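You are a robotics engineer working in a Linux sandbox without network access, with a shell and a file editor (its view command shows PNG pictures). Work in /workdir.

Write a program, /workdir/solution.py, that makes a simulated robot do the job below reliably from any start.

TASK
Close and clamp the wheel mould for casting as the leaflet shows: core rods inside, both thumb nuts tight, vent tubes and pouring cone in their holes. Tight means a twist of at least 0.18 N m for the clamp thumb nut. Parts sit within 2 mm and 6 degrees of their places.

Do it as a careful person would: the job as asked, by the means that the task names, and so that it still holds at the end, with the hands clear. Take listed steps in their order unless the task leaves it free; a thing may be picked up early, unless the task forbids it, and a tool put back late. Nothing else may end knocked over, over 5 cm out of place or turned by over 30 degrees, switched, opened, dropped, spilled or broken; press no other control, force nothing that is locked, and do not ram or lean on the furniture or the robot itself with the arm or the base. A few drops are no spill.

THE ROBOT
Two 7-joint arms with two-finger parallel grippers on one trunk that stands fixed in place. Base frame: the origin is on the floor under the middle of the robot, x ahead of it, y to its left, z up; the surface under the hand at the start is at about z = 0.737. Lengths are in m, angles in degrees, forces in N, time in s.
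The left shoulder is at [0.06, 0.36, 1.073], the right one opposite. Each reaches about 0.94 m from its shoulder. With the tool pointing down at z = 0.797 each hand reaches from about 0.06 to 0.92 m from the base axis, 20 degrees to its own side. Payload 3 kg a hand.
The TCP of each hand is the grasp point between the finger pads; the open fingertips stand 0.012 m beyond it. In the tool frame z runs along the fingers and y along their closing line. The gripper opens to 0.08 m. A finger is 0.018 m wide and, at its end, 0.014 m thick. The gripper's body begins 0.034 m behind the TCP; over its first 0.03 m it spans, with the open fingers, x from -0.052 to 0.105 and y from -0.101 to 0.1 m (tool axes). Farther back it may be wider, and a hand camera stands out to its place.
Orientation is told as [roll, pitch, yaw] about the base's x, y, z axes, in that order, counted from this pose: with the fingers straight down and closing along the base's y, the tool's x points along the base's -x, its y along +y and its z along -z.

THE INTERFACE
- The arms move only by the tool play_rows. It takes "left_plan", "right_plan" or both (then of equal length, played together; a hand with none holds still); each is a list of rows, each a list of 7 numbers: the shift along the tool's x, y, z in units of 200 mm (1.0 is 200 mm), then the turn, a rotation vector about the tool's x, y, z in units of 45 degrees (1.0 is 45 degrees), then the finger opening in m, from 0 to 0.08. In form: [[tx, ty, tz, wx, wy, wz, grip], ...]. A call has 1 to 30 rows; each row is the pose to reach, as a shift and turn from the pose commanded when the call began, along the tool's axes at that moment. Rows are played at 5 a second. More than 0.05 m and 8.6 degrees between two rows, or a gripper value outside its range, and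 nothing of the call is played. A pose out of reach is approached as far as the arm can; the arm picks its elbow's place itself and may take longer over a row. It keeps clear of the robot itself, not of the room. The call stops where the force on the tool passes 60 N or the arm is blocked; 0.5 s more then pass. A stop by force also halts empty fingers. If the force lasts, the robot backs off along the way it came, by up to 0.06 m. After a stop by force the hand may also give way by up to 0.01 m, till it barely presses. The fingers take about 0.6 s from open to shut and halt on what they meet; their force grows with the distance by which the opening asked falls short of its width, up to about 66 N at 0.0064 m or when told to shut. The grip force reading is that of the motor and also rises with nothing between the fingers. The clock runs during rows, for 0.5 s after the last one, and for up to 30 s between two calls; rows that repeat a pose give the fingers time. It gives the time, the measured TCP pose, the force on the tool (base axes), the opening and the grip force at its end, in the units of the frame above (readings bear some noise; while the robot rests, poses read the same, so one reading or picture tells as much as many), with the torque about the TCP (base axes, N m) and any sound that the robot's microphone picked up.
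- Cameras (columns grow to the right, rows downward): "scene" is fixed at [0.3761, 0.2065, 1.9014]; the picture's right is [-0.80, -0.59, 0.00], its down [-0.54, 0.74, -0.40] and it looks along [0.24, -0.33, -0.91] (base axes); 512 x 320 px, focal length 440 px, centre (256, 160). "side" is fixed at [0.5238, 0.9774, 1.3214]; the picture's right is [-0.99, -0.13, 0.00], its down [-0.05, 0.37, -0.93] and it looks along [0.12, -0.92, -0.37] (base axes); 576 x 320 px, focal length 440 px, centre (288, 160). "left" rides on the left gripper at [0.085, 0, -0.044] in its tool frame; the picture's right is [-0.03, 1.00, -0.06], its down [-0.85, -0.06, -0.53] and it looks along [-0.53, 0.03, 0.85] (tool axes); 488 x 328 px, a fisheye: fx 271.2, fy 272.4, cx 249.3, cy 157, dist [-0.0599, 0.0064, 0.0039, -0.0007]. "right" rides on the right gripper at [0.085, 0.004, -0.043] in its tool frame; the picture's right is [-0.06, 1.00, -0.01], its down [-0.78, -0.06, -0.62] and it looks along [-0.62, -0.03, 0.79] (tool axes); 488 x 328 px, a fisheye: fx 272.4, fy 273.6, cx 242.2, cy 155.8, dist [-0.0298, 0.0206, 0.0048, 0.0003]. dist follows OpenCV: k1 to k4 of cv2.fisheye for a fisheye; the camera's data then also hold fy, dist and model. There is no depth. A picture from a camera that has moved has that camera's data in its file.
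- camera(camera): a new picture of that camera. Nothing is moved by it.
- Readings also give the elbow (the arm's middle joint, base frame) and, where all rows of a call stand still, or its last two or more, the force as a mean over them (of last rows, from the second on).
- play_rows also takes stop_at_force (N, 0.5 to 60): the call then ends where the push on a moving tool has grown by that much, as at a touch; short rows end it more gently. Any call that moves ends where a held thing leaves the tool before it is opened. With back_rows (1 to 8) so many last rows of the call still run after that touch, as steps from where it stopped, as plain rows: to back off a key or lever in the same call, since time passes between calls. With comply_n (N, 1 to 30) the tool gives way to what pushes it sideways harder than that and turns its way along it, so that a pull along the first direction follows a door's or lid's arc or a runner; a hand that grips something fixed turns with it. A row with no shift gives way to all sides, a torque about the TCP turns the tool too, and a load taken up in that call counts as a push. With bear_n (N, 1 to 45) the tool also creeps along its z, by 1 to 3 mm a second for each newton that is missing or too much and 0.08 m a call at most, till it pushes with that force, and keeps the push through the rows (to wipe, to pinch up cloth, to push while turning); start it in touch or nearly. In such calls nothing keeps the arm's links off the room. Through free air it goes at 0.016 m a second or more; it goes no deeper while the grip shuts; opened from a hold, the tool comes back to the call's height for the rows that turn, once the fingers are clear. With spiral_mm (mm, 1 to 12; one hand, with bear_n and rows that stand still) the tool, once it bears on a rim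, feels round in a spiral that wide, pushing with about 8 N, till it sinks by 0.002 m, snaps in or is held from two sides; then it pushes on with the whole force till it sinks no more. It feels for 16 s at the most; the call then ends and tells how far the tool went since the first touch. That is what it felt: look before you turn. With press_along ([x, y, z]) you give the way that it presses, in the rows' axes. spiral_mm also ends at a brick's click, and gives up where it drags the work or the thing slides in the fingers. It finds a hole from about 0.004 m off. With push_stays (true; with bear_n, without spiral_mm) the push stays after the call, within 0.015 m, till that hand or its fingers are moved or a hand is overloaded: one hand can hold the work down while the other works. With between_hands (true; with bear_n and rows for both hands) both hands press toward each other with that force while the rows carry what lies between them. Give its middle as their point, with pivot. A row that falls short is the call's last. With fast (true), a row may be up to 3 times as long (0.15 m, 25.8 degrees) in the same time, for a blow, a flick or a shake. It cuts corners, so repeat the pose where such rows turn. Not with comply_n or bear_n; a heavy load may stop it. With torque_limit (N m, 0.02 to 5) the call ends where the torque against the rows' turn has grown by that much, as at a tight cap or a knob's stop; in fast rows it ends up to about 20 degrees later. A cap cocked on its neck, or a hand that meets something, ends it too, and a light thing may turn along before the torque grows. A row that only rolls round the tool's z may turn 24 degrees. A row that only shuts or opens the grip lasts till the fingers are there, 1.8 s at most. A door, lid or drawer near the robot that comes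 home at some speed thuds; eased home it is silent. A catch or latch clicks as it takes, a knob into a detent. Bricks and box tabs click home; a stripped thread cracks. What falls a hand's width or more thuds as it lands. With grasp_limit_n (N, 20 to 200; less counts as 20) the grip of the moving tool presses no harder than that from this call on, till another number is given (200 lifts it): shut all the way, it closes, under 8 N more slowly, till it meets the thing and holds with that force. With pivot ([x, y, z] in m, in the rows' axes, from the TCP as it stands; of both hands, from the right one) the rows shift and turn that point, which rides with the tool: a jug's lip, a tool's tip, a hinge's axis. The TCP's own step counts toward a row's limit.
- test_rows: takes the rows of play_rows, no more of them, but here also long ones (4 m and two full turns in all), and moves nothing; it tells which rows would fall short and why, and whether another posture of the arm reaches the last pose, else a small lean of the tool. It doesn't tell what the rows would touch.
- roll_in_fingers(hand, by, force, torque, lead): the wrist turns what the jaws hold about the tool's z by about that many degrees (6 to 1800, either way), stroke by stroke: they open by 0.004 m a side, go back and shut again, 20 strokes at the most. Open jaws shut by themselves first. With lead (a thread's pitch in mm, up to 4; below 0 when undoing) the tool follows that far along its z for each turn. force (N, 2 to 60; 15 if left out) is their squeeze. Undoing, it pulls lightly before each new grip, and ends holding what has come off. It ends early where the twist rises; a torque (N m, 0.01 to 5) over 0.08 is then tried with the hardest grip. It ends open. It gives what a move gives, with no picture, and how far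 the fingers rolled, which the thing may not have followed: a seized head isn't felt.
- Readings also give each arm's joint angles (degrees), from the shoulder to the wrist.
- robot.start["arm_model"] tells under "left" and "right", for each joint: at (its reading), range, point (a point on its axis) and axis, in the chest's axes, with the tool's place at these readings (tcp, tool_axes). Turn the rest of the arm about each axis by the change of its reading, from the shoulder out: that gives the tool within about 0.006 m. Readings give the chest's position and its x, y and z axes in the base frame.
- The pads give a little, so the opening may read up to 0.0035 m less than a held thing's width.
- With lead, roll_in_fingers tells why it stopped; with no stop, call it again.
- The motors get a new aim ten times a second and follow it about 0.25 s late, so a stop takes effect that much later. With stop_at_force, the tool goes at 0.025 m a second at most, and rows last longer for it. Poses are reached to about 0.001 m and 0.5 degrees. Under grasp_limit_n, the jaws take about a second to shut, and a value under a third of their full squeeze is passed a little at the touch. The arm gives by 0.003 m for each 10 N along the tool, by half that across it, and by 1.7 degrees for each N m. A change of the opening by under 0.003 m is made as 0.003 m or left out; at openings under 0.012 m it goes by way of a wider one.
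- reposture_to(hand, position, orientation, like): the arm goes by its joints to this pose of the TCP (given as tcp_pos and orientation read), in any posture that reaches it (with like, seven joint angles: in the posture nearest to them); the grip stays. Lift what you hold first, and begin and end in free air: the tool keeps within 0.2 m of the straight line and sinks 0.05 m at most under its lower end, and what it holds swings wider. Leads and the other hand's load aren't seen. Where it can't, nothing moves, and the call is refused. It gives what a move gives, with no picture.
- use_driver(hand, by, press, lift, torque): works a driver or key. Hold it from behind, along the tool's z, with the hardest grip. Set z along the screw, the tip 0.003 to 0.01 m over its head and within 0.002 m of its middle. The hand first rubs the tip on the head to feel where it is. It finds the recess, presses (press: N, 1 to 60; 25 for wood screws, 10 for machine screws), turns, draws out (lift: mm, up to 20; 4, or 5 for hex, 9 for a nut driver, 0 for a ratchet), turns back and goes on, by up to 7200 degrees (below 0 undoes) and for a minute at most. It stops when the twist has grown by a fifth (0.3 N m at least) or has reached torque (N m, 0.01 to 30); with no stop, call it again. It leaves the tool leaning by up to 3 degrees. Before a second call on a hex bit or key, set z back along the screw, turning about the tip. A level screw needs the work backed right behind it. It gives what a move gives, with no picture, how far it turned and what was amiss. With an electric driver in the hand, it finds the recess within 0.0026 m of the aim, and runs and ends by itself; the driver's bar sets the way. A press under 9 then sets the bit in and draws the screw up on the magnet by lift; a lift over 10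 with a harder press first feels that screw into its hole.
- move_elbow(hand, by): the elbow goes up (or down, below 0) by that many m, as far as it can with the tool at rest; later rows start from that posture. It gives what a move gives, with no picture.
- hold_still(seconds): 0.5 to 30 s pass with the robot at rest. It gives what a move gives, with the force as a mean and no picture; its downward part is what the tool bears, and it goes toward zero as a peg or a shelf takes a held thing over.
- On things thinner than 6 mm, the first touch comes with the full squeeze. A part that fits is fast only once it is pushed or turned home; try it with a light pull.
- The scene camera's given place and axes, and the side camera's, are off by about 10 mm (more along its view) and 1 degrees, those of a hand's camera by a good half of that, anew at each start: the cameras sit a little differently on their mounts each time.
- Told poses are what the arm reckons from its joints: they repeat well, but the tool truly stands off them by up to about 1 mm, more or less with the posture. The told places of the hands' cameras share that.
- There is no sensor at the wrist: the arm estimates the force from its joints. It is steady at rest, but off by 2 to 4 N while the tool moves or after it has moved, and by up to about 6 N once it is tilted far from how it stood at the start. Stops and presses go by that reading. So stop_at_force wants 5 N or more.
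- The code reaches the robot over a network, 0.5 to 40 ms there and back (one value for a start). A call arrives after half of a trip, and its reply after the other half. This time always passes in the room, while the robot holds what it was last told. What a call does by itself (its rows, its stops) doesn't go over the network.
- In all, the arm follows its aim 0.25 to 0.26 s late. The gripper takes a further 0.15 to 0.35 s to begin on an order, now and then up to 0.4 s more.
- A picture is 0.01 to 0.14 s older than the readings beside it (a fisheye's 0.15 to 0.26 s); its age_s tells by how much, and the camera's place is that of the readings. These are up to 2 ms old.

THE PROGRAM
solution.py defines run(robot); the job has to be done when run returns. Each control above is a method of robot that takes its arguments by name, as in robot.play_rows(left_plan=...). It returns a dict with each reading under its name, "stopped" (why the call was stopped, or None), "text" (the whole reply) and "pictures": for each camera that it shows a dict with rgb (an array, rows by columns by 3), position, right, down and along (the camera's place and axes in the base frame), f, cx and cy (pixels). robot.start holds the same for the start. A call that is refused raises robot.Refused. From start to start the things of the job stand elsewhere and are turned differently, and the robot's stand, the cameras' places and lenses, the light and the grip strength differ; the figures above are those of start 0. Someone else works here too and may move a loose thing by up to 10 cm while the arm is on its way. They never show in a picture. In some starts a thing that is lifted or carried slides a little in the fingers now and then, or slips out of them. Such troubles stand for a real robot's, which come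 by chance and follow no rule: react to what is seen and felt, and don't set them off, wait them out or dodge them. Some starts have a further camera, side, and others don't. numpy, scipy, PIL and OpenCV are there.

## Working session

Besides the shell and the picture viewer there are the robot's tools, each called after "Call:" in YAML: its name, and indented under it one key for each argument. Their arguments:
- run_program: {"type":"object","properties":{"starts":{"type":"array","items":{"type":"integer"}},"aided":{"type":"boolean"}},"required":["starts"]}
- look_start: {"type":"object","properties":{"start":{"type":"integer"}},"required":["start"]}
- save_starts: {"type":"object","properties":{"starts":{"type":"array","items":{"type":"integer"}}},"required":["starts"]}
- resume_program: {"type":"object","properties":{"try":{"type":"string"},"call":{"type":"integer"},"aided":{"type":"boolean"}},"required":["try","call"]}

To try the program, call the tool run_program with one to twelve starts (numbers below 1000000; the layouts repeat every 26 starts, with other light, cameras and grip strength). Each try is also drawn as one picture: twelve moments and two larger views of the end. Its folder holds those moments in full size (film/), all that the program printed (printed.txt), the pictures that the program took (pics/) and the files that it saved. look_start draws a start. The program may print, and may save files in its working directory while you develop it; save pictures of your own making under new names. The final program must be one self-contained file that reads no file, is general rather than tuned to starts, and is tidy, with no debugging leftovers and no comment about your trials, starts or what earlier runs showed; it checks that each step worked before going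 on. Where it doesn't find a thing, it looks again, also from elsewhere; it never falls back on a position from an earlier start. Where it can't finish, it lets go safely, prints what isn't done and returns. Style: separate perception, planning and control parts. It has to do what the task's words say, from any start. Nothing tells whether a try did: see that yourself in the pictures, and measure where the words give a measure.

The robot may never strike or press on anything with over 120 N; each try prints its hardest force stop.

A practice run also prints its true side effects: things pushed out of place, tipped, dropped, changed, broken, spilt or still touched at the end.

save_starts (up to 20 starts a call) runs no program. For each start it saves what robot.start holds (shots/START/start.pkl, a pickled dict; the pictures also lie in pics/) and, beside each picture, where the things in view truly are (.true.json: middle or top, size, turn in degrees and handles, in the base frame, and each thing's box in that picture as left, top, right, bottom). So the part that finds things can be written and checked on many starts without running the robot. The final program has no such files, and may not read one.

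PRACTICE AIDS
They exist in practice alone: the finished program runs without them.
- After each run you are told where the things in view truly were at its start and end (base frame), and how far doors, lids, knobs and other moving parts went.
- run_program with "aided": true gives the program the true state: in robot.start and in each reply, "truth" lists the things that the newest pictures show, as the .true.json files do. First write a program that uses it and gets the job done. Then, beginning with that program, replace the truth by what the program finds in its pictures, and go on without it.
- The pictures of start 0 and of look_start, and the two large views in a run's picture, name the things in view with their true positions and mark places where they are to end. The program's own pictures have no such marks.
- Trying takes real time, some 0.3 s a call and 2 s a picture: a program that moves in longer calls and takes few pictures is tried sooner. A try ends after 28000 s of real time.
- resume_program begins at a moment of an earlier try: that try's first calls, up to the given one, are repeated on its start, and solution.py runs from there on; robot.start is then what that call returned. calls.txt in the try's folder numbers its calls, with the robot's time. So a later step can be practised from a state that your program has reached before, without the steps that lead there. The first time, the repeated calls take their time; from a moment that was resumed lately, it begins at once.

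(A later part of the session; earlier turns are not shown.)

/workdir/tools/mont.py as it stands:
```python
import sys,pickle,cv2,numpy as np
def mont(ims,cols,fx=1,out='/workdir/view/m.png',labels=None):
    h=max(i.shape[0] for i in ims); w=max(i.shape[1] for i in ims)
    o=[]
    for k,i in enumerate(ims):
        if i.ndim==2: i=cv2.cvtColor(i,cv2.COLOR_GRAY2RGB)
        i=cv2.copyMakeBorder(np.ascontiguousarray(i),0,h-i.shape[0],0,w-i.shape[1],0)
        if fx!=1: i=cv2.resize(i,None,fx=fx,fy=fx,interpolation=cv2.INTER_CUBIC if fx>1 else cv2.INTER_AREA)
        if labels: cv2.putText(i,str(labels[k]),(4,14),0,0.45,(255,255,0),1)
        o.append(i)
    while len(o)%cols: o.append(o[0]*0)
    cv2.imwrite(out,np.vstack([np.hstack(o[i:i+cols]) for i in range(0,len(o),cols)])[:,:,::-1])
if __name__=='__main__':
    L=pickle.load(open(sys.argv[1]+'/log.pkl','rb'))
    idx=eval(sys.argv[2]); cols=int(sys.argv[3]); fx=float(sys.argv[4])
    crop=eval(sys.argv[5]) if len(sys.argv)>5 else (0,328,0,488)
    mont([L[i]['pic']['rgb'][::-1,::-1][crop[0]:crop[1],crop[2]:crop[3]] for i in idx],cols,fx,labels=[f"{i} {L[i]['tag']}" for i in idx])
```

```bash
cd /workdir && cat src/20_fit.py
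```

```text
# ======================================================================================================
# Perception: cameras, fitting shapes to pictures, and finding the parts
# ======================================================================================================

class Part:
    """One thing in the room: its shape, its pose, the metres to a millimetre of its shape, and any squash."""

    def __init__(self, shape, pose, size, squash=1.0):
        self.shape, self.pose, self.size, self.squash = shape, pose, size, squash
        self.held = False

    @property
    def origin(self):
        return self.pose[:3, 3]

    @property
    def middle(self):
        return self.to_base(self.shape.height / 2 * UP)

    @property
    def stands(self):
        return tilt_of(self.pose) < 1

    def to_base(self, points):
        return transform(self.pose, np.asarray(points) * [1, self.squash, 1] * self.size)

    def to_own(self, points):
        return transform(inverse(self.pose), points) / [1, self.squash, 1] / self.size

    def skin(self):
        return self.to_base(self.shape.skin)

    def at(self, pose):
        return Part(self.shape, pose, self.size, self.squash)

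    def encloses(self, other):
        """Whether a good share of another part lies in this one's place."""
        shape, points = self.shape, self.to_own(other.skin())
        height = BED_FLOOR if shape is BED else shape.height
        half = np.array([shape.half_length, shape.half_width, height / 2])
        return (np.abs(points - height / 2 * UP) < half + (0.5 if shape.round else -1)).all(1).mean() > 0.12

    def hides(self, eye, points, grow):
        eye, points = self.to_own(eye), self.to_own(points)
        return np.any([solid.blocks(eye, points, grow) for solid in self.shape.solids], axis=0)


def finger_blocks(gap):
    """The two fingers in the tool's frame, in millimetres."""
    sections = ((9.0, 0.0, 14.0, -7.0, 12.0), (9.5, 7.0, 22.0, -18.0, -7.0), (11.0, 11.0, 26.5, -45.0, -18.0))
    blocks = []
    for sign, (half_width, inner, outer, back, front) in itertools.product(BOTH, sections):
        near, far = sorted((sign * (gap / MM / 2 + inner), sign * (gap / MM / 2 + outer)))
        blocks.append(Block((-half_width, near, back), (half_width, far, front)))
    return blocks


def told_pose(picture):
    axes = np.column_stack([picture["right"], picture["down"], picture["along"]])
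    return frame(Rotation.from_matrix(axes).as_matrix(), picture["position"])


class Mount:
    """How a camera sits on what carries it. The pose starts as the told one and is corrected by calibration."""

    def __init__(self, pose):
        self.pose = pose


class View:
    """A picture, with the pose of the tool that carried the camera. A fixed camera has no fingers."""

    def __init__(self, picture, mount, tool, gap=None):
        self.image = picture["rgb"].astype(np.float32)
        self.mount, self.tool = mount, tool
        self.fingers = [] if gap is None else finger_blocks(gap)
        self.focal = np.array([picture["f"], picture.get("fy", picture["f"])])
        self.centre = np.array([picture["cx"], picture["cy"]])
        self.distortion = picture.get("dist")

    @property
    def camera(self):
        return self.tool @ self.mount.pose

    @property
    def eye(self):
        return self.camera[:3, 3]

    def project(self, points):
        local = transform(inverse(self.camera), points)
        if self.distortion is None:
            gain = 1 / np.maximum(local[..., 2], 1e-6)
        else:
            radius = np.hypot(local[..., 0], local[..., 1]) + 1e-12
            angle = np.minimum(np.arctan2(radius, local[..., 2]), 1.6)
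            gain = angle * np.polyval([*self.distortion[::-1], 1.0], angle ** 2) / radius
        return local[..., :2] * gain[..., None] * self.focal + self.centre

    def shows(self, points):
        """Which points lie inside the picture and not behind the fingers."""
        pixels = self.project(points)
        inside = (pixels > 4).all(1) & (pixels < np.array(self.image.shape[1::-1]) - 5).all(1)
        inside &= np.linalg.norm((pixels - self.centre) / self.focal, axis=1) < 0.95
        to_tool = inverse(self.tool)
        eye, local = transform(to_tool, self.eye) / MM, transform(to_tool, points) / MM
        for block in self.fingers:
            inside[inside] = ~block.blocks(eye, local[inside], 1.2)
        return inside


def sample(image, pixels, method=cv2.INTER_LINEAR):
    pixels = pixels.astype(np.float32)
    return cv2.remap(image, pixels[..., 0], pixels[..., 1], method, borderMode=cv2.BORDER_REPLICATE)


class Outline:
    """The edges of a part that a view should show, and where the picture has them."""

    FAINT, CLEAR = 4.0, 16.0

    def __init__(self, part, view, others):
        self.view = view
        pixel = np.linalg.norm(part.middle - view.eye) / view.focal[0] / part.size
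        self.slack = max(1.0, 0.35 / pixel)
        table = part.shape.edges(part.to_own(view.eye), pixel * (1.5 if part.shape.round else 3))
        points = part.to_base(table[:, :3])
        seen = view.shows(points) & ~part.hides(view.eye, points, -0.3)
        for other in others:
            if other is not part:
                seen &= ~other.hides(view.eye, points + 2 * MM * unit(view.eye - points), 0.8)
        table, self.points = table[seen], points[seen]
        self.pixels, self.tint = view.project(self.points), table[:, 9:]
        self.tinted = self.tint.any(1)
        slope = np.stack([view.project(self.points + 1e-6 * step) - self.pixels for step in np.eye(3)], 2) / 1e-6
        along, inward = (np.einsum("nij,nj->ni", slope, table[:, i:i + 3] @ part.pose[:3, :3].T) for i in (3, 6))
        across = unit(along)[:, ::-1] * [-1, 1]
        self.normal = across * np.where((across * inward).sum(1) < 0, -1, 1)[:, None]
        self.gradient = np.einsum("ni,nij->nj", self.normal, slope)

    def __len__(self):
        return int(self.tinted.sum())

    def best_shift(self, span):
        """The shift in the picture that lays most of the outline on edges of the right colour change."""
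        smooth = cv2.GaussianBlur(self.view.image, (0, 0), 1.3)
        shifts = np.array(list(itertools.product(np.arange(-span, span + 1, 1.5), repeat=2)))
        some = np.flatnonzero(self.tinted)[::len(self) // 200 + 1]
        pixels, rise = self.pixels[some, None] + shifts, 0
        for axis in (0, 1):
            change = sample(cv2.Sobel(smooth, cv2.CV_32F, 1 - axis, axis, scale=1 / 8), pixels)
            rise = rise + np.einsum("nsc,nc->ns", change, self.tint[some]) * self.normal[some, axis, None]
        score = np.tanh(np.maximum(rise, 0) / 5).sum(0) * (1 - 0.1 * (shifts ** 2).sum(1) / span ** 2)
        return shifts[score.argmax()]

    def trace(self, reach, shift=(0.0, 0.0)):
        """For each sample: how many pixels inward its edge lies, and how clear that edge is (0 to 1)."""
        steps = np.arange(-reach - 1.5, reach + 1.6, 0.5)
        line = (self.pixels + shift)[:, None] + steps[:, None] * self.normal[:, None]
        sideways = (self.normal[:, ::-1] * [-1, 1])[:, None]
        profile = np.mean([sample(self.view.image, line + k * sideways, cv2.INTER_CUBIC) for k in (-1, 0, 1)], 0)
        change, places = profile[:, 3:] - profile[:, :-3], steps[3:] - 0.75
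        size = np.linalg.norm(change, axis=2)
        fitting = np.where(self.tinted[:, None], 2 * np.einsum("nsc,nc->ns", change, self.tint), size * (reach < 3))
        strength = np.clip(fitting, 0, size)
        peak = (size[:, 1:-1] >= size[:, 2:]) & (size[:, 1:-1] > size[:, :-2])
        merit = peak * np.tanh(strength[:, 1:-1] / 30) * np.exp(-0.7 * (places[1:-1] / reach) ** 2)
        rows, best = np.arange(len(size)), merit.argmax(1) + 1
        before, top, after = (size[rows, best + k] for k in (-1, 0, 1))
        found = places[best] + np.clip(0.25 * (before - after) / np.minimum(before - 2 * top + after, -1e-6), -1, 1)
        # The bright side of an edge spreads a little into the dark one.
        contrast = change[rows, best].sum(1) / (np.abs(profile[rows, best] + profile[rows, best + 3]).sum(1) + 3)
        clarity = np.clip((strength[rows, best] - self.FAINT) / (self.CLEAR - self.FAINT), 0, 1)
        return found + 0.33 * contrast, clarity * (merit.max(1) > 0)

    def equations(self, reach, span):
        """Offsets in pixels and their robust weights."""
        reach, shift = reach * self.slack, self.best_shift(span) if span else np.zeros(2)
        offset, clarity = self.trace(reach, shift)
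        return offset + self.normal @ shift, clarity / (1 + (4 * offset / reach) ** 2) / (0.3 * reach) ** 2

    def motion_columns(self, pose):
        """How the samples move in the picture when the part shifts along and turns about a frame's axes."""
        lever = np.cross(self.points - pose[:3, 3], self.gradient)
        return np.hstack([self.gradient @ pose[:3, :3], np.radians(lever) @ pose[:3, :3]])

    def hits(self):
        offset, clarity = self.trace(2 * self.slack)
        return ((np.abs(offset) < self.slack) & (clarity > 0.15))[self.tinted]


def outlines(parts, views, others):
    every = (Outline(part, view, others) for part, view in itertools.product(parts, views))
    return [outline for outline in every if len(outline) >= 6]


def support(parts, views, others):
    """The share of the parts' outlines that the pictures bear out."""
    hits = np.concatenate([np.zeros(4)] + [outline.hits() for outline in outlines(parts, views, others)])
    return float(hits.mean())


def twist(step):
    return frame(rotation(step[3:]), step[:3])


FIXED = 0.003


def spread(across, up, tilt, yaw):
    """How far a part may be from where it is thought to be, in millimetres and degrees."""
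    return np.array([across * MM, across * MM, up * MM, tilt, tilt, yaw])


def doubt_of(part, doubt):
    """The spread of a loose part. One that stands keeps its level and stays upright."""
    if part.stands and not part.held:
        return spread(doubt, 0.2 + 0.1 * doubt, 0.05, FIXED if part.shape.round else doubt)
    return spread(doubt, doubt, 1.5 * doubt, 1.5 * doubt)


def fit(parts, views, others, doubt, span=0, reaches=(5, 3, 2, 2), about=None):
    """Move parts, as one body, onto their edges in the views, and tell how well they then fit.

    The doubt is told along and about the axes of the frame `about`. With a span, the outlines are first
    slid by up to that many pixels.
    """
    about = upright(parts[0].middle) if about is None else about
    starts, total = [inverse(about) @ part.pose for part in parts], np.zeros(6)
    for index, reach in enumerate(reaches):
        matrix, pull = np.diag(doubt ** -2.0), -total / doubt ** 2
        for outline in outlines(parts, views, others):
            offset, weight = outline.equations(reach, 0 if index else span)
            columns = outline.motion_columns(about)
            matrix, pull = matrix + columns.T @ (columns * weight[:, None]), pull + columns.T @ (weight * offset)
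        total += np.linalg.solve(matrix, pull)
        for part, start in zip(parts, starts):
            part.pose = about @ twist(total) @ start
    return support(parts, views, others)


def evidence(parts, views, others):
    """How many samples of the parts' outlines the pictures bear out, less half of those that they do not."""
    return sum(1.5 * hits.sum() - 0.5 * len(hits) for hits in map(Outline.hits, outlines(parts, views, others)))


def is_there(part, views, others):
    """Whether the views show a part where it is thought to be."""
    seen, others = part.at(part.pose), [other for other in others if other is not part]
    share = fit([seen], views, others, spread(0.5, 3, 0.3, FIXED if part.shape.round else 0.5), 8)
    off, askew = seen.origin - part.origin, np.linalg.norm(rotation_vector((inverse(part.pose) @ seen.pose)[:3, :3]))
    note('  result', round(share, 2), off / MM, round(askew, 1), err(seen))
    return share > 0.35 and np.linalg.norm(off[:2]) < 2 * MM and abs(off[2]) < 2.5 * MM and askew < 4


def fit_held(part, view, others):
    """Where a held part lies, which may have slid down or tipped between the fingers.

    One view cannot tell how far off a round part is, so it counts as either slid or shifted, not both.
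    """
    shape, pads = part.shape, frame(part.pose[:3, :3], transform(view.tool, 0.007 * UP))

    def guess(slide, tip, doubt):
        moved = part.at(shifted(turned(part.pose, tip * pads[:3, 1], pads[:3, 3]), -slide * MM * UP))
        fit([moved], [view], others, np.array(doubt) * spread(1, 1, 1, 1), 0, (5, 4, 3, 2, 2, 2), pads)
        return moved

    sliding = (FIXED, 1, 1, FIXED, FIXED, FIXED) if shape.round else (0.5, 1, 1.5, 0.3, 1, 1)
    guesses = [guess(slide, tip, sliding) for slide in range(-4, 12, 2) for tip in ((0,) if shape.round else (0, 3, -3))]
    best = max(guesses, key=lambda moved: evidence([moved], [view], others))
    if shape.round and abs(best.origin[2] - part.origin[2]) < 2.2 * MM:
        return guess(0, 0, (FIXED if shape.slender else 1, 1, FIXED, 0.05, 1 if shape is CONE else FIXED, FIXED))
    return best


def calibrate(bed, views, span, reaches, size_doubt):
    """Correct a hand camera's mount, with the bed's pose and the parts' size, from views of the bed.

    Each view may be shifted a little by itself, as the tool stands slightly off its told pose.
    """
    mount = views[0].mount
    doubt = np.hstack([spread(10, 12, 0.02, 5), spread(6, 8, 0.7, 0.7), size_doubt, [0.3 * MM] * 3 * len(views)])
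    total = np.zeros(len(doubt))
    for index, reach in enumerate(reaches):
        matrix, pull = np.diag(doubt ** -2.0), -total / doubt ** 2
        for number, view in enumerate(views):
            own = slice(13 + 3 * number, 16 + 3 * number)
            for outline in outlines([bed.at(shifted(bed.pose, total[own]))], [view], []):
                offset, weight = outline.equations(reach, span if index == 0 and view is views[-1] else 0)
                columns = np.zeros((len(offset), len(doubt)))
                columns[:, :6] = outline.motion_columns(bed.pose)
                columns[:, 6:12] = -outline.motion_columns(view.camera)
                columns[:, 12] = ((outline.points - bed.origin) * outline.gradient).sum(1)
                columns[:, own] = outline.gradient
                matrix, pull = matrix + columns.T @ (columns * weight[:, None]), pull + columns.T @ (weight * offset)
        step = np.linalg.solve(matrix, pull)
        total += step
        bed.pose, mount.pose = bed.pose @ twist(step[:6]), mount.pose @ twist(step[6:12])
        bed.size *= 1 + step[12]
    return support([bed], views, [])
```

```bash
cd /workdir && grep -v guess runs/028_start230/notes.txt | grep -n 'tight\|SETBACK\|nut over\|stroke' | cut -c1-200 | head -90
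```

```text
72:[244 t=447]     stroke 69 True 0.09 [-1.7  1.4  0.6] [0.795, 0.808]
73:[248 t=455]     stroke 180 True 0.0 [-0.9  1.2  0.4] [0.794, 0.807]
74:[252 t=463]     stroke 180 True 0.11 [-2.5 -0.7  0.6] [0.794, 0.807]
75:[256 t=471]     stroke 180 True -0.01 [-2.1  1.1  0.5] [0.793, 0.806]
76:[260 t=478]     stroke 111 True 0.05 [-1.1 -0.1  0.8] [0.793, 0.806]
79:[270 t=498]   nut over plate 0.82 2.72 e-0.1,1.1,-0.3 [0.793, 0.806]
81:[277 t=510]     stroke 180 True -0.05 [-0.9 -2.7 -0.7] [0.793, 0.806]
82:[281 t=518]     stroke 180 True -0.02 [-2.7 -2.  -1.3] [0.792, 0.805]
83:[285 t=526]     stroke 180 True 0.03 [-5.1  0.2  1.3] [0.792, 0.805]
84:[289 t=533]     stroke 180 True -0.05 [-0.2 -1.9 -2.3] [0.791, 0.804]
85:[293 t=540]     stroke 45 True -0.09 [-3.4 -2.1 -0.5] [0.791, 0.804]
87:[300 t=550]   nut over plate 0.58 1.3 e0.2,2.1,0.2 [0.791, 0.804]
88:[300 t=550] SETBACK there is no room to take the thumb nut
90:[317 t=588] SETBACK there is no room to take the thumb nut
92:[335 t=656] SETBACK there is no room to take the thumb nut
94:[353 t=725] SETBACK there is no room to take the thumb nut
96:[354 t=758] SETBACK the right arm was stopped on its way
98:[355 t=759] SETBACK the right arm was stopped on its way
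115:[396 t=855]     stroke 61 True 0.0 [-1.1  1.6  0.7] [0.795, 0.808]
116:[400 t=865]     stroke 180 True -0.06 [-1.8  1.7  0.6] [0.794, 0.807]
117:[404 t=872]     stroke 180 True -0.1 [-1.4  1.3  0.1] [0.794, 0.807]
118:[408 t=880]     stroke 180 True -0.05 [-2.2  0.3  0.3] [0.793, 0.806]
119:[412 t=888]     stroke 119 True 0.09 [-2.8  0.6  0.5] [0.793, 0.806]
122:[421 t=899]   nut over plate 0.88 3.34 e-0.4,-0.5,-0.1 [0.793, 0.806]
124:[428 t=912]     stroke 180 True -0.02 [-1.7  1.5  0.5] [0.793, 0.806]
125:[432 t=919]     stroke 180 True -0.08 [-2.4 -1.  -1.2] [0.792, 0.805]
126:[436 t=929]     stroke 180 True 0.01 [-2.4  1.1  0.4] [0.792, 0.805]
127:[440 t=937]     stroke 180 True 0.2 [-0.6  1.5 -0.1] [0.791, 0.804]
128:[444 t=945]     stroke 180 True 0.02 [-1.5  0.1  0.4] [0.791, 0.804]
129:[448 t=952]     stroke 85 True 0.1 [-1.  -0.9  0.8] [0.79, 0.803]
131:[455 t=960]   nut over plate 0.97 0.99 e0.0,-0.6,0.5 [0.79, 0.803]
134:[465 t=981] ===== tighten right e-0.4,-0.5,-0.2 43.8
136:[473 t=994]     tight [0.03] [ 0.02 -0.15 -0.14] 29.6 20.0 [0.79, 0.803] -100.0
137:[479 t=1000]     tight [-0.03 -0.03] [-0.1  -0.01 -0.01] 30.2 -40.0 [0.79, 0.803] -100.0
138:[485 t=1006]     tight [ 0.   -0.11] [-0.04 -0.11 -0.14] 30.2 -101.0 [0.79, 0.803] -100.0
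139:[491 t=1012]     tight [-0.05  0.  ] [-0.01  0.03 -0.07] 29.7 -161.0 [0.79, 0.803] -101.0
140:[497 t=1020]     tight [-0.07  0.13] [0.01 0.07 0.02] 29.9 146.0 [0.79, 0.803] -101.0
141:[503 t=1026]     tight [ 0.08 -0.11] [0.19 0.16 0.21] 30.0 97.0 [0.79, 0.803] -101.0
142:[509 t=1033]     tight [ 0.04 -0.03] [0.06 0.15 0.08] 29.3 60.0 [0.789, 0.803] -101.0
143:[515 t=1039]     tight [0.11 0.09] [0.16 0.22 0.02] 29.8 27.0 [0.789, 0.802] -101.0
144:[521 t=1045]     tight [-0.13  0.02] [0.2  0.08 0.23] 29.6 24.0 [0.789, 0.802] -101.0
145:[527 t=1052]     tight [ 0.06 -0.15] [ 0.34  0.15 -0.06] 30.1 24.0 [0.789, 0.802] -101.0
146:[533 t=1058]     tight [-0.11 -0.03] [0.13 0.05 0.09] 30.0 24.0 [0.789, 0.802] -101.0
147:[539 t=1064]     tight [-0.03 -0.1 ] [0.1  0.09 0.03] 29.8 24.0 [0.789, 0.802] -101.0
148:[545 t=1070]     tight [-0.01 -0.09] [0.33 0.22 0.21] 29.8 24.0 [0.789, 0.802] -101.0
149:[551 t=1077]     tight [ 0.01 -0.12] [0.42 0.05 0.03] 29.9 24.0 [0.789, 0.802] -101.0
150:[557 t=1083]     tight [-0.12 -0.01] [0.23 0.22 0.02] 30.2 24.0 [0.789, 0.802] -101.0
153:[573 t=1116] ===== tighten left e0.1,1.1,-0.4 44.2
155:[581 t=1130]     tight [0.] [ 0.02 -0.04 -0.03] 29.7 -13.0 [0.791, 0.804] -101.0
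156:[587 t=1136]     tight [-0.01  0.01] [-0.14  0.05  0.03] 30.0 -73.0 [0.791, 0.804] -101.0
157:[593 t=1142]     tight [-0.03 -0.05] [ 0.07 -0.03  0.03] 30.5 -133.0 [0.791, 0.804] -101.0
158:[599 t=1148]     tight [-0.05 -0.02] [0.01 0.11 0.12] 29.8 169.0 [0.79, 0.803] -101.0
159:[605 t=1155]     tight [-0.04 -0.04] [0.14 0.24 0.22] 30.5 127.0 [0.79, 0.803] -101.0
160:[611 t=1161]     tight [-0.07  0.06] [0.05 0.19 0.  ] 29.3 89.0 [0.79, 0.803] -101.0
161:[617 t=1168]     tight [-0.09 -0.15] [0.23 0.08 0.06] 29.5 72.0 [0.79, 0.803] -101.0
162:[623 t=1174]     tight [-0.14 -0.1 ] [-0.02  0.12  0.19] 30.0 67.0 [0.79, 0.803] -101.0
163:[629 t=1180]     tight [-0.12 -0.13] [0.03 0.1  0.02] 30.0 65.0 [0.79, 0.803] -101.0
164:[635 t=1186]     tight [-0.17  0.14] [0.03 0.33 0.13] 29.8 64.0 [0.79, 0.803] -101.0
165:[641 t=1192]     tight [-0.01 -0.15] [ 0.09  0.22 -0.11] 30.4 61.0 [0.79, 0.803] -101.0
166:[647 t=1199]     tight [-0.11 -0.04] [ 0.25  0.19 -0.03] 30.0 57.0 [0.79, 0.803] -101.0
167:[653 t=1205]     tight [-0.05 -0.1 ] [0.06 0.09 0.09] 29.6 55.0 [0.79, 0.803] -101.0
168:[659 t=1212]     tight [-0.04  0.02] [0.14 0.16 0.01] 29.5 54.0 [0.79, 0.803] -101.0
169:[665 t=1218]     tight [-0.08 -0.09] [ 0.22 -0.1   0.06] 29.6 52.0 [0.79, 0.803] -101.0
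170:[671 t=1224]     tight [ 0.   -0.15] [ 0.12 -0.03  0.08] 30.0 51.0 [0.79, 0.803] -101.0
171:[677 t=1230]     tight [-0.05  0.02] [ 0.11 -0.23  0.14] 30.1 50.0 [0.79, 0.803] -101.0
172:[683 t=1236]     tight [-0.02 -0.06] [0.17 0.01 0.16] 29.7 49.0 [0.79, 0.803] -101.0
173:[689 t=1243]     tight [-0.04 -0.02] [ 0.13 -0.19  0.08] 30.1 43.0 [0.79, 0.803] -101.0
174:[695 t=1249]     tight [-0.07 -0.06] [-0.05  0.15  0.28] 29.7 38.0 [0.79, 0.803] -101.0
177:[711 t=1284] ===== tighten right e-0.4,0.4,-1.2 44.0
179:[719 t=1297]     tight [0.17] [ 0.19  0.09 -0.05] 29.5 23.0 [0.789, 0.803] -101.0
180:[725 t=1304]     tight [-0.12  0.16] [ 0.27 -0.18  0.24] 29.5 23.0 [0.789, 0.803] -101.0
181:[731 t=1312]     tight [ 0.13 -0.02] [0.18 0.13 0.17] 29.9 23.0 [0.789, 0.803] -102.0
182:[737 t=1318]     tight [-0.06 -0.11] [ 0.17  0.07 -0.06] 29.7 23.0 [0.789, 0.803] -102.0
183:[743 t=1325]     tight [-0.15  0.07] [0.29 0.   0.02] 30.0 23.0 [0.789, 0.803] -102.0
184:[749 t=1332]     tight [0.07 0.04] [0.45 0.2  0.2 ] 30.4 23.0 [0.789, 0.803] -102.0
185:[755 t=1338]     tight [ 0.03 -0.07] [0.27 0.06 0.17] 29.8 23.0 [0.789, 0.803] -102.0
186:[761 t=1344]     tight [ 0.06 -0.15] [ 0.27 -0.01  0.  ] 29.8 23.0 [0.789, 0.803] -102.0
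187:[767 t=1350]     tight [-0.04 -0.08] [ 0.22  0.23 -0.02] 30.3 23.0 [0.789, 0.803] -102.0
188:[773 t=1356]     tight [0.01 0.01] [0.32 0.08 0.06] 29.9 23.0 [0.789, 0.803] -102.0
189:[779 t=1363]     tight [ 0.13 -0.09] [ 0.34 -0.08  0.16] 29.9 23.0 [0.789, 0.803] -102.0
190:[785 t=1370]     tight [ 0.02 -0.05] [ 0.27  0.23 -0.02] 30.2 23.0 [0.789, 0.803] -102.0
191:[791 t=1378]     tight [0.02 0.09] [0.21 0.17 0.  ] 29.9 23.0 [0.789, 0.803] -102.0
192:[797 t=1384]     tight [-0.13  0.11] [ 0.06  0.05 -0.09] 29.6 23.0 [0.789, 0.803] -101.0
193:[803 t=1390]     tight [-0.14 -0.01] [0.24 0.18 0.19] 29.9 23.0 [0.789, 0.803] -102.0
194:[809 t=1396]     tight [ 0.07 -0.05] [ 0.16 -0.01  0.07] 29.4 23.0 [0.789, 0.803] -102.0
195:[815 t=1404]     tight [-0.05  0.01] [ 0.17 -0.01  0.13] 29.8 23.0 [0.789, 0.803] -102.0
196:[821 t=1411]     tight [ 0.04 -0.03] [ 0.23 -0.08  0.02] 29.9 23.0 [0.789, 0.803] -102.0
197:[827 t=1418]     tight [-0.12  0.07] [ 0.38 -0.16  0.12] 29.6 23.0 [0.789, 0.803] -102.0
198:[833 t=1425]     tight [-0.05  0.05] [0.26 0.05 0.07] 30.3 23.0 [0.789, 0.803] -102.0
199:[839 t=1431]     tight [-0.14  0.06] [0.19 0.02 0.1 ] 29.7 23.0 [0.789, 0.803] -102.0
```

```bash
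cd /workdir && for s in 226 231 233 214 220; do echo == $s; grep -v guess runs/028_start$s/notes.txt | grep 'tight\|SETBACK\|nut over' | cut -c1-170 ; done
```

```text
== 226
[250 t=451]   nut over plate 0.98 4.39 e-0.3,0.5,-0.2 [0.801, 0.814]
[292 t=530]   nut over plate 0.99 0.61 e-0.3,0.1,0.2 [0.797, 0.811]
[359 t=644]   nut over plate 0.8 3.88 e0.3,-0.6,-0.2 [0.801, 0.814]
[397 t=713]   nut over plate 0.86 0.67 e0.4,-0.8,-0.4 [0.798, 0.811]
[407 t=735] ===== tighten right e0.5,-1.8,-1.4 46.4
[415 t=749]     tight [0.04] [-0.06  0.1  -0.05] 44.9 -132.0 [0.797, 0.811] -81.0
[421 t=755]     tight [-0.1  -0.03] [-0.25  0.   -0.11] 45.6 168.0 [0.797, 0.811] -81.0
[427 t=762]     tight [-0.06  0.01] [-0.05  0.01  0.01] 45.3 108.0 [0.797, 0.811] -81.0
[433 t=768]     tight [ 0.01 -0.12] [ 0.08  0.14 -0.04] 44.7 53.0 [0.797, 0.811] -81.0
[439 t=774]     tight [-0.05 -0.04] [ 0.26 -0.06  0.21] 44.9 -5.0 [0.797, 0.811] -81.0
[443 t=779]     tight [ 0.09 -0.05] [0.44] 45.0 -24.0 [0.797, 0.81] -81.0
[459 t=812] ===== tighten left e-0.4,1.1,-0.5 46.4
[467 t=826]     tight [0.] [0.19 0.19 0.42] 44.8 -65.0 [0.797, 0.811] -81.0
[473 t=832]     tight [ 0.1 -0.2] [0.18 0.29 0.31] 44.3 -122.0 [0.797, 0.811] -81.0
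[479 t=839]     tight [0.04 0.09] [ 0.27 -0.1   0.64] 45.0 -149.0 [0.797, 0.81] -82.0
[495 t=872] ===== tighten right e-0.4,-1.7,-1.2 46.4
[503 t=886]     tight [-0.1] [0.26 0.3  0.52] 45.2 -62.0 [0.797, 0.81] -82.0
== 231
[189 t=342] SETBACK the pressure plate slipped out of the fingers
[267 t=505]   nut over plate 0.73 5.74 e0.0,1.8,0.5 [0.797, 0.81]
[321 t=607]   nut over plate 0.95 0.3 e-0.0,1.8,0.2 [0.792, 0.805]
[369 t=689]   nut over plate 0.96 5.34 e-0.1,0.4,0.7 [0.797, 0.81]
[419 t=783]   nut over plate 0.94 0.87 e-0.4,0.3,1.0 [0.792, 0.806]
[420 t=788] SETBACK the right arm was stopped on its way
[421 t=789] SETBACK the right arm was stopped on its way
[448 t=852] ===== tighten right e-0.4,-0.1,-0.0 45.4
[456 t=866]     tight [-0.05] [-0.07  0.02 -0.07] 48.1 -83.0 [0.792, 0.805] -99.0
[462 t=872]     tight [-0.07 -0.13] [-0.08 -0.05 -0.05] 48.0 -143.0 [0.792, 0.805] -99.0
[468 t=878]     tight [-0.08 -0.13] [-0.13 -0.03 -0.12] 48.3 157.0 [0.792, 0.805] -99.0
[474 t=884]     tight [-0.07 -0.08] [-0.13 -0.08 -0.09] 47.8 97.0 [0.792, 0.805] -99.0
[480 t=891]     tight [-0.06 -0.07] [-0.1   0.07  0.  ] 48.4 37.0 [0.791, 0.805] -99.0
[486 t=897]     tight [-0.07 -0.02] [0.11 0.18 0.33] 48.1 -23.0 [0.791, 0.805] -99.0
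[491 t=902]     tight [ 0.03 -0.04] [0.38 0.44] 47.9 -62.0 [0.791, 0.805] -100.0
[507 t=937] ===== tighten left e-1.0,1.8,-0.5 45.7
[515 t=950]     tight [-0.01] [0.18 0.17 0.26] 48.2 9.0 [0.792, 0.805] -99.0
[521 t=956]     tight [-0.04 -0.1 ] [0.03 0.21 0.28] 47.9 -51.0 [0.792, 0.805] -100.0
[527 t=963]     tight [-0.01 -0.11] [0.22 0.24 0.48] 48.0 -111.0 [0.791, 0.805] -100.0
[543 t=997] ===== tighten right e-0.6,0.0,0.2 45.7
[549 t=1009]     tight [-0.05] [0.63] 48.1 -74.0 [0.791, 0.805] -100.0
== 233
[261 t=463]   nut over plate 0.99 4.76 e0.0,1.1,0.7 [0.796, 0.81]
[307 t=547]   nut over plate 0.99 0.81 e0.1,0.1,-0.2 [0.793, 0.806]
[358 t=634]   nut over plate 0.74 4.44 e-0.1,-0.6,0.7 [0.796, 0.81]
[400 t=713]   nut over plate 0.74 0.93 e-0.4,-0.5,0.1 [0.793, 0.806]
[410 t=734] ===== tighten right e-0.0,-1.4,-0.7 44.8
[418 t=749]     tight [0.11] [0.11 0.04 0.08] 40.8 12.0 [0.793, 0.806] -79.0
[424 t=755]     tight [ 0.1  -0.19] [-0.13 -0.11 -0.02] 40.8 -48.0 [0.793, 0.806] -79.0
[430 t=761]     tight [ 0.01 -0.11] [-0.15 -0.13  0.02] 41.2 -108.0 [0.792, 0.806] -79.0
[436 t=768]     tight [-0.03 -0.17] [-0.06 -0.15 -0.1 ] 40.9 -169.0 [0.792, 0.805] -79.0
[442 t=774]     tight [-0.08 -0.13] [-0.25 -0.03 -0.06] 41.0 131.0 [0.792, 0.805] -79.0
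[448 t=780]     tight [-0.01 -0.1 ] [-0.21 -0.01  0.05] 41.4 71.0 [0.792, 0.805] -79.0
[454 t=786]     tight [-0.04 -0.02] [0.04 0.09 0.29] 41.1 14.0 [0.792, 0.805] -79.0
[460 t=793]     tight [ 0.04 -0.2 ] [0.23 0.05 0.13] 40.5 -45.0 [0.792, 0.805] -79.0
[466 t=799]     tight [-0.1  -0.04] [0.23 0.28 0.37] 41.4 -91.0 [0.791, 0.805] -80.0
[471 t=805]     tight [ 0.01 -0.04] [0.3  0.41] 41.0 -100.0 [0.791, 0.805] -80.0
[487 t=838] ===== tighten left e-0.2,1.4,-1.0 44.8
[495 t=852]     tight [0.09] [0.14 0.12 0.1 ] 41.1 -95.0 [0.792, 0.806] -80.0
[501 t=858]     tight [ 0.01 -0.03] [0.07 0.09 0.1 ] 41.2 -154.0 [0.792, 0.805] -80.0
[507 t=864]     tight [-0.09  0.04] [0.1  0.29 0.26] 41.3 146.0 [0.792, 0.805] -80.0
[513 t=870]     tight [-0.08  0.02] [0.05 0.28 0.51] 40.3 91.0 [0.792, 0.805] -80.0
[529 t=905] ===== tighten right e0.3,-1.1,0.4 44.8
[537 t=918]     tight [0.02] [0.34 0.42 0.16] 40.2 -100.0 [0.791, 0.805] -80.0
[543 t=925]     tight [-0.01 -0.08] [0.37 0.29 0.14] 40.9 -100.0 [0.791, 0.805] -80.0
[548 t=930]     tight [-0.11 -0.1 ] [0.32 0.52] 40.9 -100.0 [0.791, 0.805] -80.0
== 214
[247 t=446]   nut over plate 0.96 4.99 e-0.8,0.9,0.8 [0.809, 0.823]
[293 t=535]   nut over plate 0.96 0.45 e-0.8,0.4,0.4 [0.805, 0.819]
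[305 t=559] SETBACK the thumb nut is not where it was
[374 t=690]   nut over plate 0.94 5.12 e-0.8,-0.2,0.2 [0.809, 0.823]
[396 t=733]   nut over plate 0.91 3.76 e-0.9,-0.4,-0.4 [0.808, 0.822]
[434 t=808] SETBACK the mould is not where it was
[456 t=864]   nut over plate 0.98 0.83 e-0.3,0.1,-0.5 [0.805, 0.819]
[466 t=886] ===== tighten right e1.4,-0.6,0.1 47.3
[475 t=904]     tight [0.09] [-0.06  0.   -0.09] 67.3 127.0 [0.805, 0.819] 169.0
[481 t=910]     tight [-0.1  -0.05] [0.02 0.04 0.08] 66.7 67.0 [0.805, 0.819] 169.0
[487 t=916]     tight [-0.05 -0.08] [-0.06  0.01  0.25] 66.9 7.0 [0.805, 0.819] 169.0
[492 t=922]     tight [0.03 0.05] [0.08 1.27] 67.1 -22.0 [0.805, 0.819] 168.0
[505 t=953] SETBACK the right arm was stopped on its way
[536 t=1028] ===== tighten right e1.3,-0.6,-0.0 47.3
[543 t=1042]     tight [-0.21] [0.98] 66.3 -22.0 [0.805, 0.819] 168.0
[556 t=1074] SETBACK the right arm was stopped on its way
[587 t=1148] ===== tighten right e1.3,-0.4,-0.0 47.3
[594 t=1162]     tight [0.03] [1.23] 66.7 -23.0 [0.805, 0.819] 167.0
[607 t=1195] SETBACK the right arm was stopped on its way
[638 t=1270] ===== tighten right e1.1,0.2,-0.0 47.3
[645 t=1284]     tight [-0.16] [0.92] 66.7 -23.0 [0.805, 0.819] 167.0
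[658 t=1316] SETBACK the right arm was stopped on its way
[689 t=1390] ===== tighten right e0.8,-0.1,-0.1 47.3
[696 t=1404]     tight [0.03] [1.05] 66.6 -23.0 [0.805, 0.819] 167.0
[709 t=1435] SETBACK the right arm was stopped on its way
[740 t=1509] ===== tighten right e1.6,-0.2,-0.1 47.3
[747 t=1523]     tight [-0.18] [0.82] 67.3 -23.0 [0.805, 0.819] 166.0
[760 t=1555] SETBACK the right arm was stopped on its way
[791 t=1629] ===== tighten right e1.4,-0.5,-0.0 47.3
[798 t=1643]     tight [-0.08] [0.97] 67.1 -23.0 [0.805, 0.819] 166.0
[811 t=1675] SETBACK the right arm was stopped on its way
== 220
[241 t=442]   nut over plate 0.96 3.6 e0.5,0.2,1.2 [0.803, 0.817]
[279 t=514]   nut over plate 0.9 0.63 e0.2,0.2,1.3 [0.8, 0.814]
[350 t=641]   nut over plate 0.79 3.87 e0.6,-1.7,1.0 [0.803, 0.817]
[388 t=715] SETBACK the mould is not where it was
[410 t=772]   nut over plate 0.91 0.77 e0.3,-1.6,1.0 [0.8, 0.814]
[417 t=789] SETBACK the left arm was stopped on its way
[443 t=850] SETBACK the left arm was stopped on its way
[469 t=912] SETBACK the left arm was stopped on its way
[495 t=975] SETBACK the left arm was stopped on its way
[515 t=1025] SETBACK the right arm was stopped on its way
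[539 t=1083] SETBACK the left arm was stopped on its way
[559 t=1134] SETBACK the right arm was stopped on its way
```

```bash
cd /workdir && ls runs/028_start230 runs/028_start230/film | head -40; cat runs/028_start230/printed.txt | head -30; grep 'gripped' runs/028_start230/notes.txt | cut -c1-120; cat tools/lib.py | head -60; cat tools/joints.py; cat tools/mkres.py; cat dev/ex13.py
```

```text
runs/028_start230:
calib.pkl
calls.txt
film
film.png
log.pkl
notes.txt
pics
printed.txt
solution.py

runs/028_start230/film:
00_0s.png
01_56s.png
02_168s.png
03_272s.png
04_432s.png
05_694s.png
06_1127s.png
07_1387s.png
08_1716s.png
09_2113s.png
10_2733s.png
11_3287s.png
Setback: there is no room to take the thumb nut.
Setback: there is no room to take the thumb nut.
Setback: there is no room to take the thumb nut.
Setback: there is no room to take the thumb nut.
Setback: the right arm was stopped on its way.
Setback: the right arm was stopped on its way.
Setback: a thumb nut does not get tight.
Setback: a thumb nut does not get tight.
Setback: a thumb nut does not get tight.
Setback: the right arm was stopped on its way.
Setback: a thumb nut does not get tight.
Setback: a thumb nut does not get tight.
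Setback: a thumb nut does not get tight.
Setback: a thumb nut does not get tight.
Not done: find the parts, tighten both thumb nuts, fit the vent tube, fit the vent tube, fit the pouring cone, check the finished mould.
cpu 298
[72 t=173]   gripped e0.5,0.9,-0.5,y0.2 48.8 50.0 17.4 [-2.3 -0.4 -1.5]
[102 t=223]   gripped e0.0,0.7,-1.6,t1/0 4.4 5.4 30.2 [-0.9 -1.5  0.4]
[135 t=272]   gripped e0.0,0.5,-1.5,t1/0 4.4 5.4 30.0 [-1.   0.1 -2. ]
[162 t=319]   gripped e-0.0,0.7,-0.2,y0.0 48.8 50.0 17.4 [-1.4  1.9  2. ]
[189 t=360]   gripped e-0.0,1.2,-0.7,y0.2 44.2 44.5 30.0 [-1.6  1.  -0.1]
[213 t=399]   gripped e0.2,0.2,-0.2 23.1 23.9 29.9 [-0.8  0.6  0.6]
[236 t=434]   gripped e-0.3,0.7,-0.1 22.9 23.9 29.7 [-2.2  0.2  1.1]
[388 t=841]   gripped e0.5,-0.6,-0.8 22.9 23.9 29.7 [-1.9  1.3  0.5]
import os; os.environ.setdefault('OPENBLAS_NUM_THREADS','1')
import sys,glob,pickle,time
sys.path.insert(0,'/workdir/tools')
from mont import mont
for _f in sorted(glob.glob('/workdir/src/*.py')): exec(compile(open(_f).read(),_f,'exec'))
np.set_printoptions(precision=2,suppress=True,linewidth=170)
SH={'clamp bed':BED,'pink mould half':PINK_HALF,'blue mould half':BLUE_HALF,'pressure plate':PLATE,'clamp thumb nut':NUT,'pouring cone':CONE,'brass core rod':ROD,'vent tube':TUBE}
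def true_parts(T):
    s=[t for t in T if t['name']=='teal project board'][0]['size'][0]/0.7*MM
    return [Part(SH[t['name']],upright(t['centre'][:2]+[t['foot_top_z'][0]],t['yaw']),s) for t in T if t['name'] in SH]
def draw(view,parts,others=None,fx=3,crop=None,flip=True):
    im=cv2.resize(view.image.clip(0,255).astype('u1'),None,fx=fx,fy=fx,interpolation=cv2.INTER_CUBIC); P=[]
    for p in parts:
        for o in outlines([p],[view],parts if others is None else others):
            off,cl=o.trace(2*o.slack); off=off/o.slack; P.append(o.pixels)
            for a,g in zip(o.pixels,(abs(off)<1)&(cl>.15)): cv2.circle(im,tuple(np.int32((a*fx+(fx-1)/2)*16)),14,(255,255,0) if g else (255,0,255),-1,cv2.LINE_AA,4)
    if crop:
        c=(view.project(parts[0].middle)*fx).astype(int); w,h=crop
        x=int(np.clip(c[0]-w//2,0,im.shape[1]-w)); y=int(np.clip(c[1]-h//2,0,im.shape[0]-h)); im=im[y:y+h,x:x+w]
    return im[::-1,::-1] if flip else im
def true_scene(T):
    parts=true_parts(T); bed=[p for p in parts if p.shape is BED][0]; s=bed.size
    fwd=bed.pose[:3,1]*np.sign(bed.pose[0,1]); site=upright(bed.origin,bearing(fwd))
    sc=Scene(Mat(site@upright((45*s,0,0)),155*s,350*s)); sc.mould=[bed]; sc.loose=[p for p in parts if p is not bed]
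    sc.fixtures=[Part(RACK,site@upright(np.array([109.5,182,0])*s,90),s),Part(STAND,site@upright(np.array([110,-150,0])*s),s)]
    return sc
from replay import load_views, load_log, Replay, Done
def note(*a): pass
def load(run):
    """Calibrated views of an aided run, by call number; the bed; the log."""
    R,arms,V=load_views(run,Arm); f=f'/workdir/cache/{run}.pkl'; os.makedirs('/workdir/cache',exist_ok=True)
    if not os.path.exists(f):
        vs=list(V.values()); bed=[p for p in true_parts(vs[1].truth) if p.shape is BED][0] if vs[1].truth else find_bed(vs[0],Mat(upright(vs[0].tool[:3,3]+(.07,0,-.18)),.15,.35)); beds={}
        for some,sd in ((vs[1:8],.03),(vs[8:15],1e-5)):
            bed=bed.at(bed.pose); beds[some[0].side]=bed
            for k in range(7): calibrate(bed,some[:k+1],30,(8,6,4,3,2,2),sd)
            calibrate(bed,some,0,(2,2,2),sd)
        a,b=beds.values()
        pickle.dump(({s:x.mount.pose for s,x in arms.items()},a.origin-b.origin,a.pose,a.size,vs[8].side),open(f,'wb'))
    mounts,off,pose,size,second=pickle.load(open(f,'rb'))
    for s,a in arms.items(): a.mount.pose=mounts[s]
    for v in V.values():
        if v.side==second: v.tool=shifted(v.tool,off)
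    return V,Part(BED,pose,size),R.L
def tparts(T,size): 
    out=[]
    for t in T:
        if t['name'] in SH:
            sh=SH[t['name']]; p=Part(sh,upright(t['centre'][:2]+[t['foot_top_z'][0]],t['yaw']),size); p.t=t; out.append(p)
    return out
def surveys(run):
    V,bed,L=load(run); ks=list(V); n=8 if int(run.split('_')[0])>=24 else 6
    return [[V[k] for k in ks[15:15+n]],[V[k] for k in ks[-n:]]],bed
def truth_of(views):
    out=[]
    for v in views:
        for t in v.truth:
            if t['name'] in SH and not any(o['name']==t['name'] and np.linalg.norm(np.subtract(o['centre'],t['centre']))<.004 for o in out): out.append(t)
    return out
RUNS24=['24_%d'%s for s in (104,105,110,111,114,117,120,122,126,129)]
import pickle,sys,glob,numpy as np
a,_,b=sys.argv[1].partition('_'); L=pickle.load(open(glob.glob(f'/workdir/runs/{int(a):03d}_start{b or "*"}')[0]+'/log.pkl','rb')); s=sys.argv[2]
for i in eval(sys.argv[3]):
    n,k,r=L[i]
    if s+'_plan' in k or n=='start' or k.get('hand')==s: print(i,r[s+'_tcp_pos'],np.round(r[s+'_orientation']).tolist(),np.round(r[s+'_joint angles']).astype(int).tolist(),np.round(r[s+'_elbow'],2).tolist())
"""mkres.py RUN -> dev/res.py with that run's calibration"""
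exec(open('/workdir/tools/lib.py').read())
run=sys.argv[1]; d=glob.glob('/workdir/runs/%03d_start%s'%(int(run.split('_')[0]),run.split('_')[1]))[0]
if os.path.exists(d+'/calib.pkl'): mounts,off,pose,size,second=pickle.load(open(d+'/calib.pkl','rb'))
else: load(run); mounts,off,pose,size,second=pickle.load(open(f'/workdir/cache/{run}.pkl','rb'))
open('/workdir/dev/res.py','w').write(f'''

def resumed(robot, n, clamped=False):
    job = Job(robot); sc = job.scene
    for s, m in { {s:m.tolist() for s,m in mounts.items()} }.items(): job.hands[s].mount.pose = np.array(m)
    h = job.hands[{second!r}]; h.offset = np.array({off.tolist()}); h.aim = shifted(h.aim, h.offset)
    bed = Part(BED, np.array({pose.tolist()}), {float(size)}); sc.mould = [bed]
    sc.mat = Mat(upright(bed.origin, bearing(bed.pose[:3, 1] * np.sign(bed.pose[0, 1]))) @ upright((45 * bed.size, 0, 0)), 152 * bed.size, 346 * bed.size)
    job.done.add((job.find_work,))
    for step in (CLOSING + VENTING)[:n]:
        p = Part(step.shape, sc.seat(step), bed.size)
        if step.shape is NUT: p.pose = shifted(p.pose, -5.5 * bed.size * UP); job.done.add((job.run_down, step))
        sc.mould.append(p); job.placed[step] = p; job.done.add((job.fit_part, step))
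    if clamped: job.done.add((job.clamp,))
    return job
''')


def run(robot):
    job = resumed(robot, 1)
    job.work(); job.withdraw(); print([job.tasks[t] for t in job.pending()])
```

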